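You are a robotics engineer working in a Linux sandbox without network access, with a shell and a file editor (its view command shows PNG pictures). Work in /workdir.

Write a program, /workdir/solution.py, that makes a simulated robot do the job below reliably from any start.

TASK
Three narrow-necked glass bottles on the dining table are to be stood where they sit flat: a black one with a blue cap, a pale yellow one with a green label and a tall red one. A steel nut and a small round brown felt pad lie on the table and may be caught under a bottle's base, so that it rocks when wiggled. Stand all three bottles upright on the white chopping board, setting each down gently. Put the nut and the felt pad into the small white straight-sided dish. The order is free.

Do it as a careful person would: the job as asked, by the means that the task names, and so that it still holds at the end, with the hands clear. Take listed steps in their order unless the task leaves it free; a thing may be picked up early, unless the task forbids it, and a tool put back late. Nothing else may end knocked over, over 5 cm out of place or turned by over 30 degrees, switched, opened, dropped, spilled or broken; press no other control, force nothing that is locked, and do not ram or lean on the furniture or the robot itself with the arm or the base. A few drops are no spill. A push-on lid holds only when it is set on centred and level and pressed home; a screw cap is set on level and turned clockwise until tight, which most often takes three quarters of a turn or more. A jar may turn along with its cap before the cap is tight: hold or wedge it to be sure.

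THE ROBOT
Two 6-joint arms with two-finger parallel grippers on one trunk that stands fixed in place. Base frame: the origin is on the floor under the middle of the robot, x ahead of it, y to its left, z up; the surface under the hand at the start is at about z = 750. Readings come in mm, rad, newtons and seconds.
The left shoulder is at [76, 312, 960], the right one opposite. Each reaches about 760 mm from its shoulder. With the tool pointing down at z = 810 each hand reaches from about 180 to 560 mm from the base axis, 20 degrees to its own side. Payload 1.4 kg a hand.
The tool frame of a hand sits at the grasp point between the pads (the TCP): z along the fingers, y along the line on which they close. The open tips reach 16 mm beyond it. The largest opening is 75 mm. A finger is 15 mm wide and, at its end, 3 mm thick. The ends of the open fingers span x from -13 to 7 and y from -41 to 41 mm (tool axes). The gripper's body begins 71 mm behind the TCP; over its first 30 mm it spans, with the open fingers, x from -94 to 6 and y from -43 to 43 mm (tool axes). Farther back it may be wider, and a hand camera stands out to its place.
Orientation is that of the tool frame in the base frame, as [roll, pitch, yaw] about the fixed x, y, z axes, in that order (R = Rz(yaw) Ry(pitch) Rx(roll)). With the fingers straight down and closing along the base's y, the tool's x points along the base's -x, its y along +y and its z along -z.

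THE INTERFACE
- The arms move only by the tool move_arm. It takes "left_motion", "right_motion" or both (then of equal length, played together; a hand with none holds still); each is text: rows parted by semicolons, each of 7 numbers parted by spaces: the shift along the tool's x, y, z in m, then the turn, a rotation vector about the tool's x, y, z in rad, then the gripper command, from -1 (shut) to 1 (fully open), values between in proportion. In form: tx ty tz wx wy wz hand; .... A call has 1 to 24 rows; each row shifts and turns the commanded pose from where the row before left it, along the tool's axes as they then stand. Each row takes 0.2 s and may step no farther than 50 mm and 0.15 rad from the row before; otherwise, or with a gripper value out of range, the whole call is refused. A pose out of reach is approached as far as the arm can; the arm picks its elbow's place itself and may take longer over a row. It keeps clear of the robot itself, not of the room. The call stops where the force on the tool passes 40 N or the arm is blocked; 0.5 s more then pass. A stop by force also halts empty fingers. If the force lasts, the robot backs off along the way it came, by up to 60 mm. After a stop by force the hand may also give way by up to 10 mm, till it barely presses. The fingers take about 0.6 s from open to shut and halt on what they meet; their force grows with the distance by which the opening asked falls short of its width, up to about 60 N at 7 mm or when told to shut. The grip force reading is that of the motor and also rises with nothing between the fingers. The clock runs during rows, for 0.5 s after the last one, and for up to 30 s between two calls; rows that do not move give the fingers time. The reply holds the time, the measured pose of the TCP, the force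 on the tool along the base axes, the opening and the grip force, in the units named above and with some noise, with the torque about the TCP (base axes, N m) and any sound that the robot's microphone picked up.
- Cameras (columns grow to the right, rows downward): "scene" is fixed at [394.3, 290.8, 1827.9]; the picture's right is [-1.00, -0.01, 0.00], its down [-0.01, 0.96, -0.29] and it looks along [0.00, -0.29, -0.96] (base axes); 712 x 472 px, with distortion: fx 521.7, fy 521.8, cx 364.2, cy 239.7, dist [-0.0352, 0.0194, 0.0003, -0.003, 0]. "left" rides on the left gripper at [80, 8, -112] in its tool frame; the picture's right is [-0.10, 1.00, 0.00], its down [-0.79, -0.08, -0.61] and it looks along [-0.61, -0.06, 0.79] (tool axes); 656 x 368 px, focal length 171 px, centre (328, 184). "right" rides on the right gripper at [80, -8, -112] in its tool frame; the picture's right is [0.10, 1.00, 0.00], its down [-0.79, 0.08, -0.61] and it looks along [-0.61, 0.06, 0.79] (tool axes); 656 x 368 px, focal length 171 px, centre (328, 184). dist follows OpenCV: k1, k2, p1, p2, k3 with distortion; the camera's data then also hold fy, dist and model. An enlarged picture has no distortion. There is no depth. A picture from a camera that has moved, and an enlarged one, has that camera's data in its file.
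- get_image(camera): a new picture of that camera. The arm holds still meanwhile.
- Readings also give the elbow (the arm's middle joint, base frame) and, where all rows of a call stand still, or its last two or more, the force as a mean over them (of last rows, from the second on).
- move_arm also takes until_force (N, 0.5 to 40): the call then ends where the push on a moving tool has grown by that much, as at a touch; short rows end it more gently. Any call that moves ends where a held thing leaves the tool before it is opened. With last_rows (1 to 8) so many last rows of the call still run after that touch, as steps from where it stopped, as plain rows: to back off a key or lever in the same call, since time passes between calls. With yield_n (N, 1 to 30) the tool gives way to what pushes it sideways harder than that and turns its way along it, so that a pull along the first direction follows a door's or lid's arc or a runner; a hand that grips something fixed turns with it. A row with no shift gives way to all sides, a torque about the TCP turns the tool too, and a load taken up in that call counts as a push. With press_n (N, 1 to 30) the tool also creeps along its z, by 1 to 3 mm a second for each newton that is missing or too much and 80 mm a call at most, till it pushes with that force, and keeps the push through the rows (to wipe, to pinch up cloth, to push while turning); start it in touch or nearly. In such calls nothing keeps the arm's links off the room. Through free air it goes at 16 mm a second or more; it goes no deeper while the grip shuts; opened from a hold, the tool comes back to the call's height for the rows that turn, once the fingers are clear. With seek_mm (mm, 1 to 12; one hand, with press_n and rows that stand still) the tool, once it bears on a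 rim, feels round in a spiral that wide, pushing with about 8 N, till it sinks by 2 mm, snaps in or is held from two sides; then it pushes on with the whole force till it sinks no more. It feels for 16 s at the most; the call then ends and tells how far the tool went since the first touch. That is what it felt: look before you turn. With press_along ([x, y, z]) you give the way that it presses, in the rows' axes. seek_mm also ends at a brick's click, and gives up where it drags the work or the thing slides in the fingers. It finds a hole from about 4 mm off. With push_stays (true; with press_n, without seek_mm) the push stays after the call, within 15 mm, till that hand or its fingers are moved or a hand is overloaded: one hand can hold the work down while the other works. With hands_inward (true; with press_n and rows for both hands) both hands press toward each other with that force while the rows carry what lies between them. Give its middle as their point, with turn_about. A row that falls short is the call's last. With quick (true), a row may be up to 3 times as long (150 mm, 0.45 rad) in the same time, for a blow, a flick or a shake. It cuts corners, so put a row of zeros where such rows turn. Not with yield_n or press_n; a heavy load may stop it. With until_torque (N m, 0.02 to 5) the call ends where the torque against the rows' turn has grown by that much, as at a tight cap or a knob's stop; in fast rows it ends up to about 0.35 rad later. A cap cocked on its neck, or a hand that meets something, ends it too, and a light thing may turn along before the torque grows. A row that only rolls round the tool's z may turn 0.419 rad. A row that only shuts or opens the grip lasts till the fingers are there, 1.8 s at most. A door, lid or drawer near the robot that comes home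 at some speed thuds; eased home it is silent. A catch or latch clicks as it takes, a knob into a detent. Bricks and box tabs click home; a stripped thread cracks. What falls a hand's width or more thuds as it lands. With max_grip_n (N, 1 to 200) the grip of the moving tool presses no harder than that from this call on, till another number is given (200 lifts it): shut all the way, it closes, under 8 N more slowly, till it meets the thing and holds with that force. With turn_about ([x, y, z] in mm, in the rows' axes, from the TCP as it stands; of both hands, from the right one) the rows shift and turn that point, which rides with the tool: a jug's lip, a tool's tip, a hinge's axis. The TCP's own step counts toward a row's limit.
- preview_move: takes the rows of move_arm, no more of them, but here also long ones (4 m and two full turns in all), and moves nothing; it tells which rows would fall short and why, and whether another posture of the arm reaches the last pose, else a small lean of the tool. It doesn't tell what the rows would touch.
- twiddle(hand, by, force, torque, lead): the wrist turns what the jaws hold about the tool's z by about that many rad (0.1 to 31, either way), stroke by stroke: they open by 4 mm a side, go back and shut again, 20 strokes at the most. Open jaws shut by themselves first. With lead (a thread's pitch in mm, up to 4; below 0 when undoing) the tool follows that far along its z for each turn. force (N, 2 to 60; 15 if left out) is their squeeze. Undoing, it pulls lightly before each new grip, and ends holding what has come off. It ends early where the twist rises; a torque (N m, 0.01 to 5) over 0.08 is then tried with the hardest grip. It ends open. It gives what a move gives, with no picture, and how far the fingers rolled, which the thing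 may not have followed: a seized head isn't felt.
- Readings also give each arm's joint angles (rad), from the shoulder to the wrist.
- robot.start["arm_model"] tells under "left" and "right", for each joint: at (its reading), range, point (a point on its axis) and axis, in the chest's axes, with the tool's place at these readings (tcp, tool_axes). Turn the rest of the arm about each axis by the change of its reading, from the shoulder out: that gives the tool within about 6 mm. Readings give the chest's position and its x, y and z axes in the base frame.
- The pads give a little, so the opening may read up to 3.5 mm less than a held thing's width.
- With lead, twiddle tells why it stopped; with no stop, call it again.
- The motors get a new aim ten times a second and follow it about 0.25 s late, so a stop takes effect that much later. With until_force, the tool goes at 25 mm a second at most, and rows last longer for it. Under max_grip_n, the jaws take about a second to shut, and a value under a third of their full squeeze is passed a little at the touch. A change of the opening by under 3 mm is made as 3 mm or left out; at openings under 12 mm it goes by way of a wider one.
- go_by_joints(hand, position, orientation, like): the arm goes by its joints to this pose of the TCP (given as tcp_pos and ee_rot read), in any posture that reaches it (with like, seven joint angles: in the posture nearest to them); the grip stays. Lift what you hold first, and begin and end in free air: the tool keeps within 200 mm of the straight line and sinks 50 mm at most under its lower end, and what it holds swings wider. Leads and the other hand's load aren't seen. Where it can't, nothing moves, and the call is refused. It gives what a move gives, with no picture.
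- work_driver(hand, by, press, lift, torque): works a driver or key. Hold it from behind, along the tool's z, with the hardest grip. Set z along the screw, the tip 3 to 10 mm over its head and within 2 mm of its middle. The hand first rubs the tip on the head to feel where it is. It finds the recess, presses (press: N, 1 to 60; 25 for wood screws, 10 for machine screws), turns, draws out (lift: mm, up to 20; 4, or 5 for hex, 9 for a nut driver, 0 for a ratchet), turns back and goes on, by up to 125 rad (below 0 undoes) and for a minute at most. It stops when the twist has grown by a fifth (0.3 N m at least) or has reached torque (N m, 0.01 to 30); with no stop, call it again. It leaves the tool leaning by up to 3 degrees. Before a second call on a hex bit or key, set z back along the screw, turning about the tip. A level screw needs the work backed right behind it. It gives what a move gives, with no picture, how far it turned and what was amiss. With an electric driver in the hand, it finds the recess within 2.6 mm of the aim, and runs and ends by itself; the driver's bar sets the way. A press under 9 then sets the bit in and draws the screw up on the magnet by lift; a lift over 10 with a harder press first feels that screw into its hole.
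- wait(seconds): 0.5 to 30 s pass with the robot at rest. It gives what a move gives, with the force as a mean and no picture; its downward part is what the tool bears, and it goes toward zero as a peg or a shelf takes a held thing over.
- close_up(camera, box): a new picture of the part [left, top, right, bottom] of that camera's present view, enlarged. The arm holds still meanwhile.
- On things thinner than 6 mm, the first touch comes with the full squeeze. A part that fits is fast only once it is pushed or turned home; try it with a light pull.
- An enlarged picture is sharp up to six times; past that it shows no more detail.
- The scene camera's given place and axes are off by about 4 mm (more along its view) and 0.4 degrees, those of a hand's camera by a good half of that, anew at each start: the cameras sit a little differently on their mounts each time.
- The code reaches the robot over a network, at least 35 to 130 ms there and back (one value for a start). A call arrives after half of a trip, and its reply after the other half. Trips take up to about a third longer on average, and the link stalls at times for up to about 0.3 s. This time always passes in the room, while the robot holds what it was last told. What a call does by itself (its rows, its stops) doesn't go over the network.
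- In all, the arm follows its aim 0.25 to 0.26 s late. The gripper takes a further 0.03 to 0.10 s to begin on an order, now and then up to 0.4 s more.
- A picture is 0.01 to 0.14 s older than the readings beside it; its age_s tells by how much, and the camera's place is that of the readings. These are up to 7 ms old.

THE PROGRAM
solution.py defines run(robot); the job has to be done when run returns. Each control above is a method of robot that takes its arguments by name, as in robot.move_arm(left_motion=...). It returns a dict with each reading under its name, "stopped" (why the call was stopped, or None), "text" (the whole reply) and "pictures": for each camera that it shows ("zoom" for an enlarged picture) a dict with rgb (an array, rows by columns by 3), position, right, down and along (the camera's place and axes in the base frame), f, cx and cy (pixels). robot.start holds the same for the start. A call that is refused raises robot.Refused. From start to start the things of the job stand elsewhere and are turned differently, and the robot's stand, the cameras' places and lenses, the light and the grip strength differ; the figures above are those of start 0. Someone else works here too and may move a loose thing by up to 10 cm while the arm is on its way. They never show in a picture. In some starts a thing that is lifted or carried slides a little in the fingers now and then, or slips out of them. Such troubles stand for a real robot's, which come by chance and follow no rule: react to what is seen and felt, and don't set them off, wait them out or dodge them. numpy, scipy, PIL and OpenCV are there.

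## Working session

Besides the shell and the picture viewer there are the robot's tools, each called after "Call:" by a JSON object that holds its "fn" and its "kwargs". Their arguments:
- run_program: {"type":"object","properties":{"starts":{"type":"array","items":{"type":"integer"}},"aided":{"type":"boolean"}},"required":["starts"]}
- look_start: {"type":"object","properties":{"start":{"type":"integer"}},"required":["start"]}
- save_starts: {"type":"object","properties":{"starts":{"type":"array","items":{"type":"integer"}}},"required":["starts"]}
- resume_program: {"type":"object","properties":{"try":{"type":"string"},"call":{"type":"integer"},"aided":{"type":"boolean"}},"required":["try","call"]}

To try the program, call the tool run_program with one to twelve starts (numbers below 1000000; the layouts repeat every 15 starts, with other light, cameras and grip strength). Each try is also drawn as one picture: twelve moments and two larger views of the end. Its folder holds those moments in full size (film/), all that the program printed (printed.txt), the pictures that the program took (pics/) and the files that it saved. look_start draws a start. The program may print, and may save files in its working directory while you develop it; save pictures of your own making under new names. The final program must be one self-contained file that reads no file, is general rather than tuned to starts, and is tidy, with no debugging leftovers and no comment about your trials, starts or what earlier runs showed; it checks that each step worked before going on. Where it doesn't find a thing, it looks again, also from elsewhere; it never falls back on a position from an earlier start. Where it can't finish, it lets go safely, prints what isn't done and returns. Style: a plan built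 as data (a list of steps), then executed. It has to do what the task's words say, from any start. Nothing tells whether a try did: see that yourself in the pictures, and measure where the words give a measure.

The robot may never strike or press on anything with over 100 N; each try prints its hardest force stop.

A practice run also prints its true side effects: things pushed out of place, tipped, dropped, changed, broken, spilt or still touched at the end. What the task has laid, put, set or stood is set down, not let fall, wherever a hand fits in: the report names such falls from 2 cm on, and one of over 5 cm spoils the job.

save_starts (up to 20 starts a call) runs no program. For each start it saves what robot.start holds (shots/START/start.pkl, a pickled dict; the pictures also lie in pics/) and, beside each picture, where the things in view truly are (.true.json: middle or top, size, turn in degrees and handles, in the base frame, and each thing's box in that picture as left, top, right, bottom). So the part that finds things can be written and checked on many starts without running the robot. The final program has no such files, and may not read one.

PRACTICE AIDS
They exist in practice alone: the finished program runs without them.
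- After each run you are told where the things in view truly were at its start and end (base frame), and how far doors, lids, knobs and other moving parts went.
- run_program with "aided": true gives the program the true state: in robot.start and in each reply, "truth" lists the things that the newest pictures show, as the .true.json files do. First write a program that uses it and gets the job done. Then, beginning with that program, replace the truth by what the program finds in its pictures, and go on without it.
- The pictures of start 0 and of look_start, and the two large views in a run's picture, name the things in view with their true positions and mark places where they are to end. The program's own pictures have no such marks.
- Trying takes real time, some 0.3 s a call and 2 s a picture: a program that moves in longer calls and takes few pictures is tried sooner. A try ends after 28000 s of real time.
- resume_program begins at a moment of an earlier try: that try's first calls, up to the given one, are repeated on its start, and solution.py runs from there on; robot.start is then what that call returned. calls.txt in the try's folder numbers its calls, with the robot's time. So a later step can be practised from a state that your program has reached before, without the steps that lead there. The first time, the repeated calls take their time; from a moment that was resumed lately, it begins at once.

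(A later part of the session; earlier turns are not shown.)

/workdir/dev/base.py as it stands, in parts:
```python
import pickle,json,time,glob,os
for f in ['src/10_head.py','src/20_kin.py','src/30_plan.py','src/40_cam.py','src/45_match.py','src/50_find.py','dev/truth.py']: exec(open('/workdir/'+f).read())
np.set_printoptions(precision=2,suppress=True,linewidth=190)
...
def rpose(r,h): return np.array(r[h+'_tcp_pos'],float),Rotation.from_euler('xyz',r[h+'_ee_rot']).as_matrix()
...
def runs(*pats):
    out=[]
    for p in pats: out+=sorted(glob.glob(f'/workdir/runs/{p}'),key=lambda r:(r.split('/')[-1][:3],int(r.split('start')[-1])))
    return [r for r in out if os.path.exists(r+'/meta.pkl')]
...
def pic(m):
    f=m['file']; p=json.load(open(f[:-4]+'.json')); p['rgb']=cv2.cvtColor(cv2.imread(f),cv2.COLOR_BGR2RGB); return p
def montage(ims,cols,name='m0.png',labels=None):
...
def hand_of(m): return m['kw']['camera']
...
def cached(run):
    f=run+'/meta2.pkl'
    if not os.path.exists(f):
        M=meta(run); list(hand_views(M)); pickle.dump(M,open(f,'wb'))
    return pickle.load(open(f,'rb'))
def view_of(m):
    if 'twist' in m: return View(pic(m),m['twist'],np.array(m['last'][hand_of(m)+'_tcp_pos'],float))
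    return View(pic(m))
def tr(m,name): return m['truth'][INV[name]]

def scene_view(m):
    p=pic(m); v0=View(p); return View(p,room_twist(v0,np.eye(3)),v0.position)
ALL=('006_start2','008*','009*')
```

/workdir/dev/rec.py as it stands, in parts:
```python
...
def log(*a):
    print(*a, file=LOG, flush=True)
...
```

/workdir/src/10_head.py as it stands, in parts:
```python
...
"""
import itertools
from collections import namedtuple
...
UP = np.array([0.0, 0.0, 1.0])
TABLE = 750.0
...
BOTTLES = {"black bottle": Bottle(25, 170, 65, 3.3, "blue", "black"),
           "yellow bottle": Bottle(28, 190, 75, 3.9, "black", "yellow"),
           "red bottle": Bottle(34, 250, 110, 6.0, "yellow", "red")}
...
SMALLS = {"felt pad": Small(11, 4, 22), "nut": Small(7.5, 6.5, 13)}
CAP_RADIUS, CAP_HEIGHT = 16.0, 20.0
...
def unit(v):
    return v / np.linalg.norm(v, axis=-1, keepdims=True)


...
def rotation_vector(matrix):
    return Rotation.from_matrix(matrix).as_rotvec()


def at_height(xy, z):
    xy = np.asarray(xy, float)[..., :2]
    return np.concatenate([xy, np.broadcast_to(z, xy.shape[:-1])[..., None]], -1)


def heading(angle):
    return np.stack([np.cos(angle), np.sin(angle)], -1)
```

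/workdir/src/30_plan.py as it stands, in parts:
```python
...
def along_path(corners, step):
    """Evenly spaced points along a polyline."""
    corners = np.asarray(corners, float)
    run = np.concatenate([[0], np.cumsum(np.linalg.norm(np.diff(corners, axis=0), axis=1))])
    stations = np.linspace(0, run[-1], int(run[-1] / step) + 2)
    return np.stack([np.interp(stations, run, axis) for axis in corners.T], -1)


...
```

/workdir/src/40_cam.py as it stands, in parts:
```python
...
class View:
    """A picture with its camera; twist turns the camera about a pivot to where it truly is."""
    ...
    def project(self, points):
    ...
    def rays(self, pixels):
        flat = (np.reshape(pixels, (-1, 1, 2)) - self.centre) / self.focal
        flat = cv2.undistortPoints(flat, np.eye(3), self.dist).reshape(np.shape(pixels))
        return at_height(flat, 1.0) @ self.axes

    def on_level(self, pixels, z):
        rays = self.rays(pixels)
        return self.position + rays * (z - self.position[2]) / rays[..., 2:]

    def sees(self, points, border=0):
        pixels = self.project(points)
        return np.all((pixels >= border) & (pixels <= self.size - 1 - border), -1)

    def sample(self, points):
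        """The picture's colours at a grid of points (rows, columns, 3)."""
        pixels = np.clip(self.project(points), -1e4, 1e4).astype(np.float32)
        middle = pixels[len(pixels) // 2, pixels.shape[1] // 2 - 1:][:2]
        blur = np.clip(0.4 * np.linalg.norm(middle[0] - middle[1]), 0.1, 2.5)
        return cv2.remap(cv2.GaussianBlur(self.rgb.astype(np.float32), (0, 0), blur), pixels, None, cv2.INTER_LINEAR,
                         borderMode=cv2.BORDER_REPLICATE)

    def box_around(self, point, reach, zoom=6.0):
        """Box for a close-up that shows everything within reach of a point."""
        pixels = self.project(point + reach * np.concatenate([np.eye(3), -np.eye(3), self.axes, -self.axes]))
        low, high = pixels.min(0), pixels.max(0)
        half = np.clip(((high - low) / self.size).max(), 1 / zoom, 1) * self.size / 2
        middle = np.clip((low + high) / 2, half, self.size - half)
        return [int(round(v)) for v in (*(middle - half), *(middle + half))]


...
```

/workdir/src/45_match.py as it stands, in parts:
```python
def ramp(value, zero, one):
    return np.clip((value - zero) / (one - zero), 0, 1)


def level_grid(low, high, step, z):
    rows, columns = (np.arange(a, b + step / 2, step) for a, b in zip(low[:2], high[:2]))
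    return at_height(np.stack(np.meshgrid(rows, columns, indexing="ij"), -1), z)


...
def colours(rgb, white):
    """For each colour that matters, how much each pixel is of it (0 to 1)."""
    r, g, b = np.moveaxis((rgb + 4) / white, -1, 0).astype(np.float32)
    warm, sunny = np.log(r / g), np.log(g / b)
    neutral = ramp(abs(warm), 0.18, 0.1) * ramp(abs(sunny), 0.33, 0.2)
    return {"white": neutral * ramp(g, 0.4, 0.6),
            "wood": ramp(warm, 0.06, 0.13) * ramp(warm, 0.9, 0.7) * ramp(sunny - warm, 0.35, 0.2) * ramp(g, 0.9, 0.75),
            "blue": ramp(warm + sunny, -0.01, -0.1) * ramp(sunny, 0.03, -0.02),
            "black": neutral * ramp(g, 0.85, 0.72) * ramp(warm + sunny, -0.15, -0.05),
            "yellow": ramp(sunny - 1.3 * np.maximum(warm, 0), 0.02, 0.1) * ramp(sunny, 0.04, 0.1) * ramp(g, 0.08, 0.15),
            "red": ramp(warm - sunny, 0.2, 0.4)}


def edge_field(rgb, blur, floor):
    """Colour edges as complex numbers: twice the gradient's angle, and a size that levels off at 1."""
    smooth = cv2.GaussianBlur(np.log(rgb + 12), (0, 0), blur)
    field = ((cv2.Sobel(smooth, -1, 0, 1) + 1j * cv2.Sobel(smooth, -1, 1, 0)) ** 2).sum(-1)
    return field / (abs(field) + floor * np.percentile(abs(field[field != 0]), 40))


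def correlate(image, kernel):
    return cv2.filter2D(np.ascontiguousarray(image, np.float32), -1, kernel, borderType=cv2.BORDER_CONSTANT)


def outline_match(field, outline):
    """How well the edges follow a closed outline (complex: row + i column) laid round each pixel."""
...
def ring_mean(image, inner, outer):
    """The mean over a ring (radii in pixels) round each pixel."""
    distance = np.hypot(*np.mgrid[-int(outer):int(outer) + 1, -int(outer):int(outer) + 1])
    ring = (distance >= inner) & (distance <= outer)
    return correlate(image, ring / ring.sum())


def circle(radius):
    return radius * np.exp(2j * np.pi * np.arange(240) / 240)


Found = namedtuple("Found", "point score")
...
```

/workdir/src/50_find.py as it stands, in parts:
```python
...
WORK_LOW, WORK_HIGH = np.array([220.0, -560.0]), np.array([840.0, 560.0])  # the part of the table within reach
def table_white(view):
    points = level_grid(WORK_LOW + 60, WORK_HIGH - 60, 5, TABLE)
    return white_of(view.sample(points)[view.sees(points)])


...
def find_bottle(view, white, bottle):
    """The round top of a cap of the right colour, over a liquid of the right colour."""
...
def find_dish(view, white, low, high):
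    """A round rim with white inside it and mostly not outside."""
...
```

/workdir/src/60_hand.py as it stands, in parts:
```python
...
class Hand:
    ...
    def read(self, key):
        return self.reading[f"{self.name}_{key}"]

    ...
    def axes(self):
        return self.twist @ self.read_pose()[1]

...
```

```bash
cd /workdir && python3 - <<'E'
p='src/45_match.py'; s=open(p).read()
s=s.replace('''"blue": ramp(warm + sunny, -0.01, -0.1) * ramp(sunny, 0.03, -0.02),''','''"blue": ramp(b - r, 0.03, 0.08) * ramp(sunny, 0.02, -0.03),''')
s=s.replace('''ramp(warm + sunny, -0.15, -0.05),''','''ramp(b - r, 0.1, 0.05),''')
open(p,'w').write(s)
p='src/40_cam.py'; s=open(p).read()
s=s.replace('''    def box_around(''','''    def merged(self, close_ups, zoom=3):
        """This view enlarged, with close-ups of it pasted in."""
        large = copy.copy(self)
        large.rgb = cv2.resize(self.rgb, None, fx=zoom, fy=zoom, interpolation=cv2.INTER_CUBIC)
        large.focal, large.centre, large.size = self.focal * zoom, (self.centre + 0.5) * zoom - 0.5, self.size * zoom
        coarse = (np.stack(np.meshgrid(*map(np.arange, self.size // 4)), -1) + 0.5) * 4 - 0.5
        points = self.position + self.rays(coarse)
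        for part in close_ups:
            pixels = cv2.resize(part.project(points).astype(np.float32), large.size)
            inside = cv2.inRange(pixels, (2, 2), (float(part.size[0] - 3), float(part.size[1] - 3)))
            cv2.copyTo(cv2.remap(part.rgb, pixels, None, cv2.INTER_LINEAR), inside, large.rgb)
        return large

    def box_around(''')
open(p,'w').write(s)
p='src/10_head.py'; s=open(p).read()
s=s.replace("import itertools","import copy\nimport itertools"); open(p,'w').write(s)
E
cat >> src/50_find.py <<'E'


def find_small(view, name, low, high, level):
    """The felt pad is a plain disc; the nut is a ring."""
    step = 0.6 if (high - low).max() > 150 else 0.4
    points = level_grid(low - 15, high + 15, step, level + SMALLS[name].height)
    edges = edge_field(view.sample(points), 0.6 / step, 4)
    if name == "nut":
        score = (outline_match(edges, circle(6.8 / step)) + outline_match(edges, circle(3.3 / step))) / 2
    else:
        score = outline_match(edges, circle(11 / step)) - 0.3 * ring_mean(abs(edges), 0, 8 / step)
    return best_of(points, score * view.sees(points))
E
cat >> dev/base.py <<'E'
def big_view(M,m):
    v=scene_view(m); k=M.index(m) if False else [x['n'] for x in M].index(m['n']); tiles=[]
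    for x in M[k+1:]:
        if x['tag']!='tile' or 'file' not in x: break
        t=View(pic(x)); t.axes=t.axes@(View(pic(m)).axes.T@v.axes); tiles.append(t)
    return v.merged(tiles),len(tiles)
_b=best_of; last={}
def best_of(points,score): last['p'],last['s']=points,score; return _b(points,score)
def false(c,r=30):
    s=last['s']*(np.linalg.norm(last['p'][...,:2]-c[:2],axis=-1)>r); return _b(last['p'],s)
E
cat > dev/t_scene.py <<'E'
exec(open('dev/base.py').read())
ims=[];lab=[]
for run in runs(*ALL):
    M=cached(run); S=[m for m in M if m['tag']=='scene' and 'file' in m]
    for m in (S[0],S[-1]) if len(S)>1 else S:
        t0=time.time(); v,k=big_view(M,m); w=table_white(v); out=[]
        for n in [*BOTTLES,'dish',*SMALLS]:
            f=find_bottle(v,w,BOTTLES[n]) if n in BOTTLES else find_dish(v,w,WORK_LOW,WORK_HIGH) if n=='dish' else find_small(v,n,WORK_LOW,WORK_HIGH,TABLE); t=tr(m,n); c=np.array(t['centre'])
            p=v.on_level(v.project(f.point),t['foot_top_z'][1]); F=false(c)
            out.append(f"{n[:3]} {f.score:.2f}/{F.score:.2f} {np.linalg.norm((p-c)[:2]):3.0f}")
            if n in SMALLS and m is S[0]: ims.append(v.sample(level_grid(F.point-30,F.point+30,.5,F.point[2]))); lab.append(f'{n[:3]} {F.score:.2f}')
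        print(run[-7:],' | '.join(out),round(time.time()-t0,1))
montage(ims[::2]+ims[1::2],12,labels=lab[::2]+lab[1::2]); cv2.imwrite('m1.png',cv2.resize(v.rgb[...,::-1],None,fx=.5,fy=.5,interpolation=cv2.INTER_AREA))
E
python3 dev/t_scene.py
```

```text
_start2 bla 0.94/0.04  10 | yel 0.80/0.18  10 | red 0.96/0.39   9 | dis 0.98/0.39   9 | fel 0.85/0.43   9 | nut 0.93/0.45   9 2.8
_start2 bla 0.76/0.01   6 | yel 0.87/0.17   6 | red 0.64/0.40   7 | dis 0.97/0.40   8 | fel 0.87/0.41   9 | nut 0.83/0.55   8 2.6
_start1 bla 0.95/0.00   3 | yel 0.77/0.28   4 | red 0.95/0.38   3 | dis 0.93/0.45   4 | fel 0.76/0.61   4 | nut 0.93/0.62   3 2.6
_start3 bla 0.95/0.25   2 | yel 0.80/0.17   3 | red 0.96/0.37   1 | dis 0.95/0.39   4 | fel 0.91/0.58   3 | nut 0.93/0.67   2 2.4
_start3 bla 0.88/0.26   3 | yel 0.89/0.17   5 | red 0.80/0.37   2 | dis 0.95/0.39   4 | fel 0.87/0.61   3 | nut 0.69/0.67   2 2.6
_start4 bla 0.91/0.13   3 | yel 0.82/0.25   1 | red 0.90/0.35   3 | dis 0.97/0.39   2 | fel 0.85/0.56   2 | nut 0.93/0.71   3 2.6
_start4 bla 0.84/0.13   1 | yel 0.77/0.27   4 | red 0.78/0.35   2 | dis 0.97/0.39   2 | fel 0.87/0.49   2 | nut 0.70/0.70 579 2.5
_start5 bla 0.96/0.33   2 | yel 0.79/0.23   3 | red 0.98/0.15   2 | dis 0.93/0.41   2 | fel 0.79/0.44   1 | nut 0.94/0.60   1 2.5
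_start5 bla 0.77/0.32   1 | yel 0.82/0.23   1 | red 0.99/0.18   2 | dis 0.91/0.41   1 | fel 0.87/0.43   1 | nut 0.61/0.61   2 2.4
_start6 bla 0.96/-0.00   3 | yel 0.77/0.25   2 | red 0.91/0.36   2 | dis 0.90/0.51   4 | fel 0.97/0.42   4 | nut 0.93/0.66   4 2.5
_start7 bla 0.95/0.21   3 | yel 0.85/0.41   1 | red 0.96/0.37   2 | dis 0.98/0.40   2 | fel 0.90/0.68   2 | nut 0.94/0.53   2 2.6
_start7 bla 0.84/0.21   1 | yel 0.76/0.18   2 | red 0.75/0.38   2 | dis 0.98/0.39   3 | fel 0.87/0.45   3 | nut 0.52/0.52 289 2.6
_start8 bla 0.91/0.30  10 | yel 0.69/0.12   9 | red 0.93/0.16  11 | dis 0.98/0.31  11 | fel 0.70/0.39  11 | nut 0.95/0.75  11 2.5
_start8 bla 0.84/0.29   6 | yel 0.90/0.21   6 | red 0.83/0.16   5 | dis 0.98/0.27   5 | fel 0.81/0.42   5 | nut 0.90/0.67   6 2.5
_start9 bla 0.94/0.00   1 | yel 0.78/0.28   3 | red 0.96/0.39   3 | dis 0.96/0.25   2 | fel 0.87/0.40   1 | nut 0.94/0.61   2 2.5
_start9 bla 0.84/0.00   2 | yel 0.75/0.27   3 | red 0.73/0.39   3 | dis 0.97/0.36   3 | fel 0.44/0.44  39 | nut 0.70/0.64   2 2.6
start10 bla 0.92/0.31   1 | yel 0.88/0.20   3 | red 0.97/0.36   4 | dis 0.93/0.42   1 | fel 0.90/0.90 211 | nut 0.94/0.73   1 2.5
start10 bla 0.75/0.31   4 | yel 0.89/0.18   3 | red 0.95/0.36   1 | dis 0.92/0.42   1 | fel 0.91/0.89   1 | nut 0.72/0.72 243 2.6
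start11 bla 0.95/0.25   2 | yel 0.76/0.24   1 | red 0.80/0.38   0 | dis 0.97/0.40   1 | fel 0.70/0.47   2 | nut 0.94/0.65   1 2.4
start11 bla 0.82/0.24   1 | yel 0.81/0.24   1 | red 0.68/0.37   1 | dis 0.97/0.40   1 | fel 0.91/0.50   1 | nut 0.63/0.63 510 2.3
start12 bla 0.95/-0.00   5 | yel 0.72/0.38   8 | red 0.96/0.34   5 | dis 0.85/0.53   7 | fel 0.94/0.40   6 | nut 0.94/0.46   5 2.5
start13 bla 0.95/0.28   0 | yel 0.72/0.16   4 | red 0.93/0.17   3 | dis 0.98/0.50   0 | fel 0.82/0.39   3 | nut 0.94/0.70   0 2.5
start13 bla 0.84/0.30   0 | yel 0.88/0.16   2 | red 0.85/0.21   4 | dis 0.98/0.49   2 | fel 0.80/0.56   3 | nut 0.72/0.72 158 2.5
start14 bla 0.84/0.41   6 | yel 0.82/0.27   6 | red 0.98/0.36   6 | dis 0.98/0.46   6 | fel 0.82/0.60   6 | nut 0.93/0.78   6 2.4
start14 bla 0.80/0.46   9 | yel 0.83/0.26   5 | red 0.95/0.37   7 | dis 0.98/0.46   6 | fel 0.86/0.48   8 | nut 0.72/0.72 625 2.5
start15 bla 0.94/0.21   2 | yel 0.80/0.19   2 | red 0.94/0.38   1 | dis 0.98/0.44   2 | fel 0.63/0.51   2 | nut 0.94/0.68   1 2.5
start15 bla 0.41/0.31   5 | yel 0.74/0.24   7 | red 0.98/0.38   2 | dis 0.98/0.44   1 | fel 0.79/0.59   2 | nut 0.67/0.67 684 2.5
start16 bla 0.95/0.16   5 | yel 0.62/0.16   5 | red 0.84/0.25   5 | dis 0.94/0.43   6 | fel 0.71/0.44   6 | nut 0.94/0.58   6 2.6
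start16 bla 0.82/0.18   1 | yel 0.69/0.18   1 | red 0.69/0.17   4 | dis 0.94/0.42   2 | fel 0.80/0.38   4 | nut 0.55/0.55 290 2.5
start21 bla 0.91/0.29   1 | yel 0.66/0.27   2 | red 0.97/0.36   3 | dis 0.96/0.40   1 | fel 0.91/0.56   3 | nut 0.94/0.76   2 2.4
start21 bla 0.75/0.29   2 | yel 0.85/0.29   2 | red 0.96/0.35   3 | dis 0.96/0.44   3 | fel 0.85/0.57   2 | nut 0.93/0.70   2 2.3
```

View /workdir/m0.png

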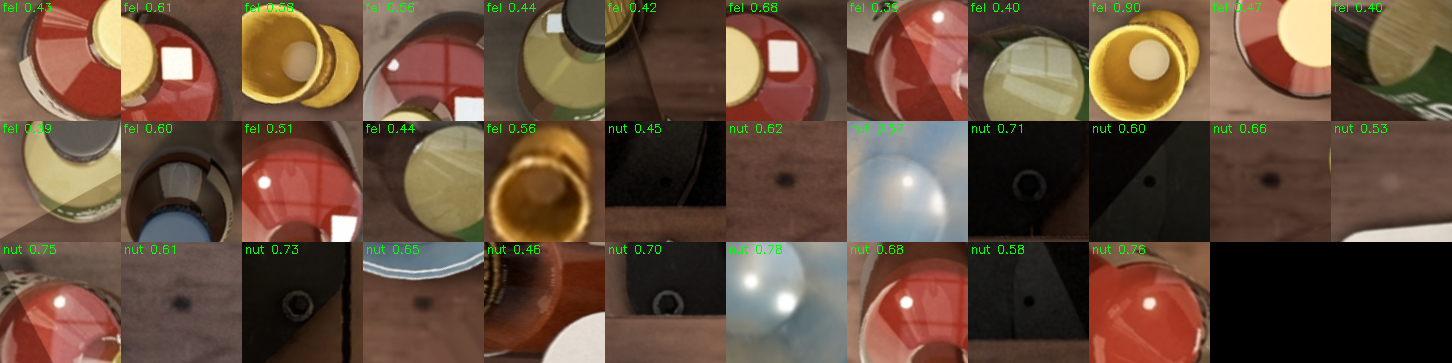

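```bash
cd /workdir && python3 - <<'E'
p='src/40_cam.py'; s=open(p).read()
s=s.replace('''            cv2.copyTo(cv2.remap(part.rgb, pixels, None, cv2.INTER_LINEAR), inside, large.rgb)
''','''            sharp = cv2.remap(part.rgb, pixels, None, cv2.INTER_LINEAR)
            exposure = np.array(cv2.mean(large.rgb, inside)) / np.maximum(cv2.mean(sharp, inside), 1)
            cv2.copyTo(cv2.multiply(sharp, tuple(exposure)), inside, large.rgb)
''')
open(p,'w').write(s)
p='src/50_find.py'; s=open(p).read()
a=s.index("def find_small")
s=s[:a]+'''def find_small(view, name, low, high, level, white=None):
    """The felt pad is a plain disc and the nut a ring.  With white given, what lies round them counts too."""
    step, small = 0.6 if (high - low).max() > 150 else 0.4, SMALLS[name]
    points = level_grid(low - 15, high + 15, step, level + small.height)
    rgb = view.sample(points)
    edges = edge_field(rgb, 0.6 / step, 4)
    if name == "nut":
        score = (outline_match(edges, circle(6.8 / step)) + outline_match(edges, circle(3.3 / step))) / 2
    else:
        score = outline_match(edges, circle(small.radius / step)) - 0.3 * ring_mean(abs(edges), 0, 8 / step)
    if white is not None:
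        colour = colours(rgb, white)
        ground = ring_mean(colour["wood"] + colour["white"], (small.radius + 3) / step, (small.radius + 12) / step)
        score *= ramp(ground, 0.2, 0.55)
        if name == "nut":
            hole, face, beyond = (ring_mean(np.log(rgb + 12), a / step, b / step) for a, b in ((0, 2), (4.2, 6), (8, 10)))
            score *= ramp((unit(face - hole + 1e-4) * unit(face - beyond + 1e-4)).sum(-1), -2.0, 0.0)
        else:
            score *= ramp(ring_mean(colour["wood"], 0, 8 / step), -0.5, 0.5)
    return best_of(points, score * view.sees(points))
'''
open(p,'w').write(s)
E
sed -i 's/WORK_HIGH,TABLE)/WORK_HIGH,TABLE,w)/' dev/t_scene.py; python3 dev/t_scene.py
```

```text
_start2 bla 0.94/0.04  10 | yel 0.81/0.18  10 | red 0.96/0.40   9 | dis 0.98/0.41   9 | fel 0.85/0.43   9 | nut 0.93/0.44   9 3.5
_start2 bla 0.75/0.01   6 | yel 0.87/0.17   6 | red 0.64/0.40   7 | dis 0.97/0.42   8 | fel 0.88/0.31   9 | nut 0.83/0.55   8 3.4
_start1 bla 0.94/0.01   3 | yel 0.77/0.28   4 | red 0.95/0.39   3 | dis 0.93/0.45   4 | fel 0.76/0.38   4 | nut 0.93/0.46   3 3.2
_start3 bla 0.95/0.24   2 | yel 0.80/0.17   3 | red 0.96/0.37   1 | dis 0.95/0.39   4 | fel 0.91/0.45   3 | nut 0.93/0.46   2 3.1
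_start3 bla 0.88/0.25   3 | yel 0.89/0.17   5 | red 0.80/0.37   2 | dis 0.95/0.39   4 | fel 0.87/0.47   3 | nut 0.45/0.45 487 3.1
_start4 bla 0.91/0.12   3 | yel 0.82/0.45   1 | red 0.90/0.35   3 | dis 0.97/0.39   2 | fel 0.85/0.55   2 | nut 0.93/0.72   3 3.1
_start4 bla 0.84/0.13   1 | yel 0.77/0.27   4 | red 0.78/0.35   2 | dis 0.97/0.39   2 | fel 0.87/0.49   2 | nut 0.64/0.64 303 3.1
_start5 bla 0.96/0.33   2 | yel 0.79/0.21   3 | red 0.97/0.15   2 | dis 0.94/0.42   1 | fel 0.79/0.42   1 | nut 0.94/0.42   1 3.1
_start5 bla 0.77/0.31   1 | yel 0.82/0.23   1 | red 0.99/0.18   2 | dis 0.93/0.42   1 | fel 0.87/0.38   1 | nut 0.61/0.49   2 3.0
_start6 bla 0.97/-0.00   3 | yel 0.77/0.23   2 | red 0.91/0.36   2 | dis 0.90/0.50   4 | fel 0.97/0.42   4 | nut 0.93/0.42   4 3.2
_start7 bla 0.95/0.21   3 | yel 0.85/0.44   1 | red 0.96/0.37   2 | dis 0.98/0.40   2 | fel 0.90/0.43   2 | nut 0.94/0.54   2 3.1
_start7 bla 0.83/0.21   1 | yel 0.76/0.18   2 | red 0.75/0.38   2 | dis 0.98/0.39   3 | fel 0.87/0.45   3 | nut 0.52/0.52 289 3.1
_start8 bla 0.91/0.28  10 | yel 0.70/0.25   9 | red 0.93/0.16  11 | dis 0.98/0.32  11 | fel 0.70/0.34  11 | nut 0.95/0.43  11 3.2
_start8 bla 0.84/0.28   6 | yel 0.90/0.20   6 | red 0.83/0.16   5 | dis 0.98/0.27   5 | fel 0.81/0.34   5 | nut 0.90/0.57   6 3.0
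_start9 bla 0.94/-0.00   1 | yel 0.78/0.32   3 | red 0.96/0.39   3 | dis 0.96/0.24   2 | fel 0.87/0.32   1 | nut 0.94/0.43   2 3.2
_start9 bla 0.84/0.00   2 | yel 0.75/0.27   3 | red 0.73/0.39   3 | dis 0.97/0.37   3 | fel 0.30/0.30 332 | nut 0.70/0.47   3 3.3
start10 bla 0.92/0.26   1 | yel 0.88/0.10   3 | red 0.97/0.36   4 | dis 0.96/0.40   1 | fel 0.80/0.47   1 | nut 0.94/0.73   1 3.1
start10 bla 0.71/0.28   3 | yel 0.89/0.10   3 | red 0.95/0.30   1 | dis 0.96/0.40   1 | fel 0.91/0.51   1 | nut 0.72/0.72 243 3.1
start11 bla 0.95/0.21   2 | yel 0.76/0.24   1 | red 0.80/0.38   0 | dis 0.97/0.40   1 | fel 0.69/0.46   2 | nut 0.94/0.57   1 3.1
start11 bla 0.82/0.22   1 | yel 0.81/0.24   1 | red 0.68/0.37   1 | dis 0.97/0.40   1 | fel 0.91/0.50   1 | nut 0.54/0.54 291 3.1
start12 bla 0.94/-0.00   5 | yel 0.72/0.38   8 | red 0.96/0.34   5 | dis 0.85/0.53   7 | fel 0.95/0.38   6 | nut 0.94/0.45   5 3.3
start13 bla 0.95/0.30   0 | yel 0.70/0.16   4 | red 0.93/0.17   3 | dis 0.98/0.51   0 | fel 0.83/0.35   3 | nut 0.94/0.70   0 3.4
start13 bla 0.84/0.33   0 | yel 0.88/0.16   2 | red 0.85/0.20   4 | dis 0.98/0.51   2 | fel 0.79/0.56   3 | nut 0.67/0.67 158 3.4
start14 bla 0.84/0.34   6 | yel 0.82/0.27   6 | red 0.98/0.36   6 | dis 0.98/0.45   6 | fel 0.83/0.48   6 | nut 0.93/0.70   6 3.4
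start14 bla 0.80/0.30   9 | yel 0.84/0.26   5 | red 0.94/0.36   7 | dis 0.98/0.45   6 | fel 0.85/0.48   8 | nut 0.54/0.54 490 3.3
start15 bla 0.94/0.20   2 | yel 0.80/0.17   2 | red 0.94/0.38   1 | dis 0.98/0.44   2 | fel 0.63/0.52   2 | nut 0.94/0.44   1 3.4
start15 bla 0.35/0.31   5 | yel 0.75/0.23   7 | red 0.98/0.38   2 | dis 0.98/0.44   1 | fel 0.79/0.44   2 | nut 0.59/0.59 171 3.3
start16 bla 0.95/0.16   5 | yel 0.62/0.16   5 | red 0.84/0.25   5 | dis 0.94/0.43   6 | fel 0.70/0.43   6 | nut 0.94/0.42   6 3.4
start16 bla 0.82/0.18   1 | yel 0.69/0.19   1 | red 0.69/0.17   4 | dis 0.94/0.42   2 | fel 0.80/0.36   4 | nut 0.45/0.45 353 3.2
start21 bla 0.91/0.29   1 | yel 0.66/0.27   2 | red 0.97/0.36   3 | dis 0.96/0.40   1 | fel 0.91/0.38   3 | nut 0.94/0.46   2 3.2
start21 bla 0.76/0.27   2 | yel 0.85/0.29   2 | red 0.96/0.35   3 | dis 0.96/0.44   3 | fel 0.85/0.36   2 | nut 0.93/0.70   2 3.1
```

```bash
cd /workdir && python3 - <<'E'
p='src/45_match.py'; s=open(p).read()
a=s.index("def edge_field"); b=s.index("def correlate")
s=s[:a]+'''def edge_field(rgb, blur, floor):
    """Colour edges as complex numbers: twice the gradient's angle, and a size that levels off at 1.

    Changes of hue weigh more than those of brightness, which wood grain and shadows are full of.
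    """
    smooth = cv2.GaussianBlur(np.log(rgb + 12), (0, 0), blur)
    smooth -= HUE * smooth.mean(-1, keepdims=True)
    field = ((cv2.Sobel(smooth, -1, 0, 1) + 1j * cv2.Sobel(smooth, -1, 1, 0)) ** 2).sum(-1)
    return field / (abs(field) + floor * np.percentile(abs(field[field != 0]), 40))


'''+s[b:]
open(p,'w').write(s)
E
cat > dev/t.py <<'E'
exec(open('dev/base.py').read())
V=[]
for run in runs(*ALL):
    M=cached(run); m=[m for m in M if m['tag']=='scene' and 'file' in m][0]
    v,k=big_view(M,m); V.append((v,table_white(v),np.array(tr(m,'felt pad')['centre'])))
_e=edge_field
for HUE,blur,fl in ((0,1,4),(.6,1,4),(.8,1,4),(.8,1.5,4),(.9,1.5,4),(.8,1,2),(.7,1,8)):
    edge_field=lambda rgb,b,f:_e(rgb,blur,fl)
    T=[];F=[]
    for v,w,c in V:
        find_small(v,'felt pad',np.array([240,-400.]),np.array([640,350.]),TABLE,w); F.append(false(c).score); T.append(last['s'][np.linalg.norm(last['p'][...,:2]-c[:2],axis=-1)<20].max())
    print(HUE,blur,fl,np.sort(T)[:6],np.sort(F)[-5:])
E
python3 dev/t.py
```

```text
0 1 4 [0.62 0.67 0.68 0.73 0.75 0.81] [0.44 0.45 0.48 0.5  0.55]
0.6 1 4 [0.73 0.74 0.74 0.75 0.8  0.81] [0.44 0.46 0.47 0.51 0.57]
0.8 1 4 [0.7  0.74 0.75 0.77 0.77 0.8 ] [0.42 0.43 0.48 0.51 0.57]
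0.8 1.5 4 [0.74 0.77 0.78 0.78 0.79 0.8 ] [0.44 0.45 0.48 0.51 0.57]
0.9 1.5 4 [0.67 0.71 0.74 0.75 0.75 0.78] [0.42 0.44 0.49 0.51 0.56]
0.8 1 2 [0.72 0.76 0.77 0.78 0.79 0.8 ] [0.42 0.48 0.48 0.5  0.56]
0.7 1 8 [0.68 0.68 0.68 0.7  0.76 0.79] [0.42 0.44 0.46 0.51 0.57]
```

```bash
cd /workdir && sed -i 's/smooth -= HUE \*/smooth -= 0.7 */' src/45_match.py && sed -i 's|edges = edge_field(rgb, 0.6 / step, 4)|edges = edge_field(rgb, 0.7 / step, 3)|' src/50_find.py && cat >> src/50_find.py <<'E'


def find_cap(view, top, colour, reach):
    """The top of a cap seen from the side, near where it is expected; its width tells the distance."""
    step, middle = 0.4, top - CAP_HEIGHT / 2 * UP
    ahead = unit(middle - view.position)
    right = unit(np.cross(ahead, UP))
    plane = np.array([np.cross(ahead, right), right])
    points = middle + level_grid((-35, -reach - 22), (35, reach + 22), step, 0)[..., :2] @ plane
    rgb = view.sample(points)
    edges = edge_field(rgb, 1.0, 0.5)
    r, g, b = np.moveaxis(np.log(rgb + 6), -1, 0)
    like = ramp(g - b - 1.3 * (r - g), 0.1, 0.3) if colour == "yellow" else ramp(r, 4.3, 3.7) * ramp(r - b, 0.5, 0.3)
    rim = CAP_RADIUS * heading(np.linspace(0, 2 * np.pi, 60))
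    rays = np.concatenate([at_height(rim, z) for z in (-CAP_HEIGHT / 2, CAP_HEIGHT / 2)]) + middle - view.position
    flat = rays @ plane.T / (rays @ ahead)[:, None] * np.linalg.norm(middle - view.position) / step
    hull = cv2.convexHull(flat.astype(np.float32))[:, 0]
    outline = along_path([*hull, hull[0]], 0.7)[:-1] @ [1, 1j]
    found = []
    for scale in np.exp(np.linspace(-0.2, 0.2, 33)):
        inside, around = (shape_mean(like, size * scale * outline) for size in (0.85, 1.4))
        score = outline_match(edges, scale * outline) * ramp(inside, 0.2, 0.9) + 0.25 * (inside - around)
        point, score = best_of(points, score * view.sees(points))
        found.append(Found(view.position + (point - view.position) / scale + CAP_HEIGHT / 2 * UP, score))
    return max(found, key=lambda candidate: candidate.score - ((candidate.point[2] - top[2]) / 40) ** 2)
E
python3 - <<'E'
p='/workdir/src/45_match.py'; s=open(p).read()
s=s.replace('''def circle(radius):''','''def shape_mean(image, outline):
    """The mean within an outline round each pixel."""
    reach = int(abs(outline).max()) + 2
    corners = np.rint(np.stack([outline.imag, outline.real], -1) + reach).astype(np.int32)
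    shape = cv2.fillPoly(np.zeros((2 * reach + 1,) * 2), [corners], 1)
    return correlate(image, shape / shape.sum())


def circle(radius):''')
open(p,'w').write(s)
E
cat > dev/t_cap.py <<'E'
exec(open('dev/base.py').read())
import sys
rng=np.random.default_rng(0); rows=[]
for run in runs(*ALL):
    M=cached(run); out=[]
    for m in M:
        if 'twist' in m and m['call']=='close_up' and m['tag'][0] in ('cap_far','cap_near','cap_at','cap_over'):
            n=m['tag'][1]; t=tr(m,n); top=at_height(t['centre'],t['foot_top_z'][1]); v=view_of(m); far=m['tag'][0]=='cap_far'
            t0=time.time(); f=find_cap(v,top+rng.normal(size=3)*([8,8,2] if far else 2),BOTTLES[n].cap_colour,35 if far else 15); dt=time.time()-t0
            d=unit(at_height(top-v.position,0)); e=f.point-top
            rows.append((run[-7:],n[:3],m['tag'][0][4:],f.score,e@d,e@np.cross(UP,d),e[2],m['n']))
for k in ('far','near','at','over'):
    a=np.array([r[3:7] for r in rows if r[2]==k]); print(k,len(a),'min',a[:,0].min().round(2),'mean',a.mean(0),'sd',a.std(0))
for r in rows:
    if r[2]!='over' and (r[3]<.6 or np.abs(r[4:7]).max()>8): print(r[:3],np.array(r[3:]))
print(dt)
pickle.dump(rows,open('/tmp/cap.pkl','wb'))
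E
python3 dev/t_cap.py
```

```text
far 47 min 0.6 mean [ 0.95 14.36  1.81  0.8 ] sd [ 0.09 15.54  5.48  8.52]
near 47 min 0.6 mean [0.94 9.24 2.08 2.77] sd [ 0.08 11.57  4.63  9.31]
at 47 min 0.52 mean [0.94 6.76 2.64 3.29] sd [ 0.11 12.27  4.33  7.65]
over 42 min 0.1 mean [ 0.77 12.21  1.96  5.19] sd [ 0.17 13.05  5.06  7.79]
('_start2', 'red', 'far') [ 0.93  8.76  2.52 -4.84 41.  ]
('_start2', 'bla', 'far') [ 0.97 14.89  3.81 -6.01 71.  ]
('_start2', 'bla', 'near') [ 0.99  9.25  2.59 -4.98 74.  ]
('_start2', 'bla', 'at') [ 0.97  8.98  1.97 -3.32 81.  ]
('_start1', 'yel', 'at') [ 1.09  4.51  2.13  8.08 21.  ]
('_start3', 'yel', 'far') [ 0.97 20.89  1.86  3.24 13.  ]
('_start3', 'yel', 'near') [ 0.97 10.96  2.42  6.37 16.  ]
('_start3', 'bla', 'far') [ 1.01  5.47 -8.01  9.2  38.  ]
('_start3', 'bla', 'near') [ 0.93 11.43 -5.38 10.22 41.  ]
('_start3', 'bla', 'at') [ 0.96 -4.17 -5.7   8.44 44.  ]
('_start3', 'red', 'far') [ 0.94  6.14 -2.82  8.48 63.  ]
('_start3', 'red', 'near') [ 0.92 -0.18 -0.47  9.73 66.  ]
('_start3', 'red', 'at') [ 0.93  3.11 -0.98 11.46 69.  ]
('_start4', 'yel', 'far') [  0.95  12.82   0.49 -10.83  13.  ]
('_start4', 'yel', 'near') [  0.96  13.03  -0.11 -11.06  16.  ]
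('_start4', 'yel', 'at') [ 0.9  31.79  3.62 -5.01 19.  ]
('_start4', 'red', 'at') [ 0.92 16.45 -0.14 -4.33 46.  ]
('_start4', 'bla', 'at') [ 0.92 21.4   5.73 -3.16 73.  ]
('_start5', 'yel', 'far') [ 0.89 45.18  2.16 -4.29 13.  ]
('_start5', 'yel', 'near') [ 0.92 37.4   1.59 -1.84 16.  ]
('_start5', 'yel', 'at') [ 0.93 27.21  6.74  2.78 19.  ]
('_start5', 'bla', 'near') [ 0.91  5.36 -3.88  9.38 41.  ]
('_start5', 'red', 'far') [ 0.96 -0.3  -0.96  8.32 64.  ]
('_start5', 'red', 'at') [ 1.02 -5.78  1.79  9.39 70.  ]
('_start6', 'bla', 'far') [ 1.   10.35 10.32  8.57 15.  ]
('_start6', 'bla', 'near') [ 0.92  6.9   8.69 11.44 18.  ]
('_start6', 'bla', 'at') [ 1.01 -2.9   9.67  9.91 21.  ]
('_start7', 'bla', 'far') [ 0.92 28.35  9.42 15.42 15.  ]
('_start7', 'bla', 'near') [ 0.96  3.01  4.41 19.02 18.  ]
('_start7', 'bla', 'at') [ 0.83 -3.01  4.87 17.58 21.  ]
('_start7', 'yel', 'far') [ 0.95  0.91 -0.23  8.72 41.  ]
('_start7', 'yel', 'near') [ 0.91  4.04 -5.84  9.43 44.  ]
('_start7', 'yel', 'at') [ 0.98 -1.73 -2.59  8.56 47.  ]
('_start7', 'yel', 'near') [ 0.99  1.97 -4.13  9.4  67.  ]
('_start7', 'yel', 'at') [ 0.96 -1.63  0.35  8.65 70.  ]
('_start7', 'red', 'far') [ 0.96 16.37 -1.16 -1.98 90.  ]
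('_start7', 'red', 'near') [ 1.   14.68 -1.57 -1.3  93.  ]
('_start7', 'red', 'at') [ 0.99 13.76 -0.73 -0.96 96.  ]
('_start8', 'bla', 'far') [ 1.03 10.83  7.43  9.09 13.  ]
('_start8', 'bla', 'near') [ 0.95 11.23  6.09 11.37 16.  ]
('_start8', 'bla', 'at') [ 1.03  4.17  7.26 10.32 19.  ]
('_start8', 'yel', 'far') [  0.96   2.58   6.38 -13.28  40.  ]
('_start8', 'yel', 'near') [  0.98   4.66   8.76 -13.29  43.  ]
('_start8', 'yel', 'at') [ 0.91 30.27  6.29 -8.33 46.  ]
('_start8', 'red', 'far') [  0.96   6.76   0.5  -12.68  68.  ]
('_start8', 'red', 'near') [  0.98  13.45   2.47 -13.37  71.  ]
('_start8', 'red', 'at') [  0.96  11.47   1.39 -12.01  74.  ]
('_start9', 'bla', 'far') [ 0.91 45.6  25.76 21.28 16.  ]
('_start9', 'bla', 'near') [ 0.72 10.5  21.43 26.11 19.  ]
('_start9', 'bla', 'at') [  0.52 -19.85  17.36  18.09  22.  ]
('_start9', 'yel', 'far') [ 0.88 35.4  -1.02 17.53 42.  ]
('_start9', 'yel', 'near') [  0.6  -11.57   0.13  22.14  45.  ]
('_start9', 'yel', 'at') [ 0.69 -5.87  0.16 22.36 48.  ]
('_start9', 'red', 'far') [  1.    15.9    2.58 -13.28  67.  ]
('_start9', 'red', 'near') [  1.    12.04   4.25 -12.15  70.  ]
('_start9', 'red', 'at') [  0.88  30.15   7.68 -10.84  73.  ]
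('start10', 'yel', 'far') [ 0.72 48.23  0.14 -2.71 14.  ]
('start10', 'yel', 'near') [ 0.81 39.48  3.15  4.93 17.  ]
('start10', 'bla', 'near') [ 0.96  8.65  3.7  -2.61 43.  ]
('start10', 'bla', 'at') [ 0.88 28.7   5.08  2.53 46.  ]
('start10', 'red', 'far') [ 0.99  9.39 -1.75 -1.9  65.  ]
('start11', 'bla', 'far') [ 0.91 33.24  8.42  4.87 12.  ]
('start11', 'bla', 'near') [ 0.97  6.67  5.07  9.56 15.  ]
('start11', 'bla', 'at') [ 1.01 -0.13  8.04  9.01 18.  ]
('start11', 'yel', 'far') [ 0.89 43.8   1.49 -6.28 42.  ]
('start11', 'red', 'at') [  0.92  26.18   1.38  -2.4  102.  ]
('start12', 'yel', 'far') [ 0.98 12.17  4.05  4.87 13.  ]
('start13', 'yel', 'far') [ 0.69 48.16 -3.8   3.4  15.  ]
('start13', 'yel', 'near') [ 0.84 36.57 -2.44 10.65 18.  ]
('start14', 'bla', 'far') [ 1.01 14.58  1.17  6.64 15.  ]
('start14', 'bla', 'near') [ 1.01  6.67 -0.59  9.78 18.  ]
('start14', 'bla', 'at') [ 0.96  7.43  0.79 10.82 21.  ]
('start14', 'yel', 'far') [  0.82  33.95   7.47 -11.35  47.  ]
('start14', 'yel', 'near') [ 0.94 33.76  8.3  -4.38 50.  ]
('start14', 'yel', 'at') [ 0.96 -0.25  8.77 -4.07 53.  ]
('start14', 'red', 'far') [  0.95   4.4   -0.08 -12.42  74.  ]
('start14', 'red', 'near') [  0.97   3.95   1.9  -12.67  77.  ]
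('start14', 'red', 'at') [ 0.91 31.79 -2.64 -8.74 80.  ]
('start15', 'bla', 'far') [ 1.04 -0.7   0.98 -8.95 15.  ]
('start15', 'bla', 'near') [ 1.    4.01  1.85 -8.98 18.  ]
('start15', 'bla', 'at') [ 0.9   8.36  1.   -7.56 21.  ]
('start15', 'yel', 'far') [ 0.74 48.1   6.44 -9.86 41.  ]
('start15', 'yel', 'near') [ 0.84 34.6   7.59 -2.18 44.  ]
('start15', 'yel', 'at') [ 0.97 -5.69  8.85 -2.69 47.  ]
('start15', 'red', 'far') [ 0.95 -2.48  0.06 -8.61 68.  ]
('start15', 'red', 'near') [ 0.98  6.    2.35 -8.75 71.  ]
('start15', 'red', 'at') [ 0.93 28.38  5.34 -4.62 74.  ]
('start16', 'yel', 'at') [ 1.1   9.42 -2.72  8.74 24.  ]
('start16', 'bla', 'far') [ 1.02 15.47  2.19  0.85 49.  ]
('start16', 'bla', 'near') [ 0.93 11.99  1.07  1.82 52.  ]
('start16', 'red', 'far') [ 1.02  9.8  -4.    1.69 75.  ]
('start16', 'red', 'near') [ 0.98  9.05 -2.49  2.65 78.  ]
('start21', 'bla', 'far') [ 1.02 10.56 10.37 12.94 14.  ]
('start21', 'bla', 'near') [ 1.    9.98  8.35 14.35 17.  ]
('start21', 'bla', 'at') [ 1.    5.77  9.63 13.35 20.  ]
('start21', 'yel', 'far') [ 0.6  29.15 -2.57  5.18 40.  ]
('start21', 'yel', 'near') [ 0.93 34.97 -4.53 12.46 43.  ]
('start21', 'yel', 'at') [ 1.01  1.91 -2.6   8.5  46.  ]
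0.36255526542663574
```

```bash
cd /workdir && cat >> dev/base.py <<'E'
def draw_cyl(im,v,top,r,h,col):
    for z in (0,-h):
        P=v.project(top+at_height(r*heading(np.linspace(0,2*np.pi,50)),z)); cv2.polylines(im,[np.rint(P*16).astype(np.int32)],True,col,1,cv2.LINE_AA,4)
def cross(im,v,p,col):
    u=v.project(p); cv2.drawMarker(im,(int(u[0]),int(u[1])),col,cv2.MARKER_CROSS,14,1)
E
cat > dev/t.py <<'E'
exec(open('dev/base.py').read())
ims=[];lab=[]
for run,n in (('009_start9',22),('008_start7',21),('009_start8',46),('009_start9',16),('008_start5',16),('009_start14',80)):
    M=cached('/workdir/runs/'+run); m=[m for m in M if m['n']==n][0]; nm=m['tag'][1]; t=tr(m,nm); top=at_height(t['centre'],t['foot_top_z'][1]); v=view_of(m)
    f=find_cap(v,top,BOTTLES[nm].cap_colour,25); im=np.clip(255*(v.rgb/255.)**.6,0,255).astype(np.uint8)
    draw_cyl(im,v,top,16,20,(0,255,0)); draw_cyl(im,v,f.point,16,20,(255,0,0)); h=hand_of(m); p,R=rpose(m['last'],h); R=m['twist']@R
    for s in (-1,1): cross(im,v,p+R@[7,s*37.5,16],(0,255,255))
    ims.append(im[::-1,::-1]); lab.append(f"{run} {h} {np.degrees(rotation_vector(m['twist'])).round(1)}")
montage(ims,2,labels=lab)
E
python3 dev/t.py; grep -m4 'shut\|at  ' runs/009_start9/log.txt | cut -c1-170
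```

```text
 20 at       [313.3  89.6 903.6] err [ 2.3 -0.4  0.6] [-4  1 -3  0 -2 -3] w 0.0 0.0 op 75.0 tw [-6.   2.2  0.8] | [311  90 835] 0
 23 shut     [311.2  92.6 905.1] err [0.2 2.6 2.1] [-3  2 -8  1 14  9] w 0.0 -0.0 op 29.1 tw [-6.1  2.2  0.9] | [324  82 836] 3
 46 at       [ 427.3 -306.2  922.9] err [ 0.3 -0.2 -0.1] [-1  2 -3  3  1 -2] w 0.0 0.1 op 75.0 tw [-0.8  5.4  0.9] | [ 427 -306  845] 0
 49 shut     [ 427.5 -306.6  923.3] err [ 0.5 -0.6  0.3] [-3  1 -3  3  3  1] w 0.0 0.1 op 28.6 tw [-0.8  5.5  1.1] | [ 427 -306  845] 0
```

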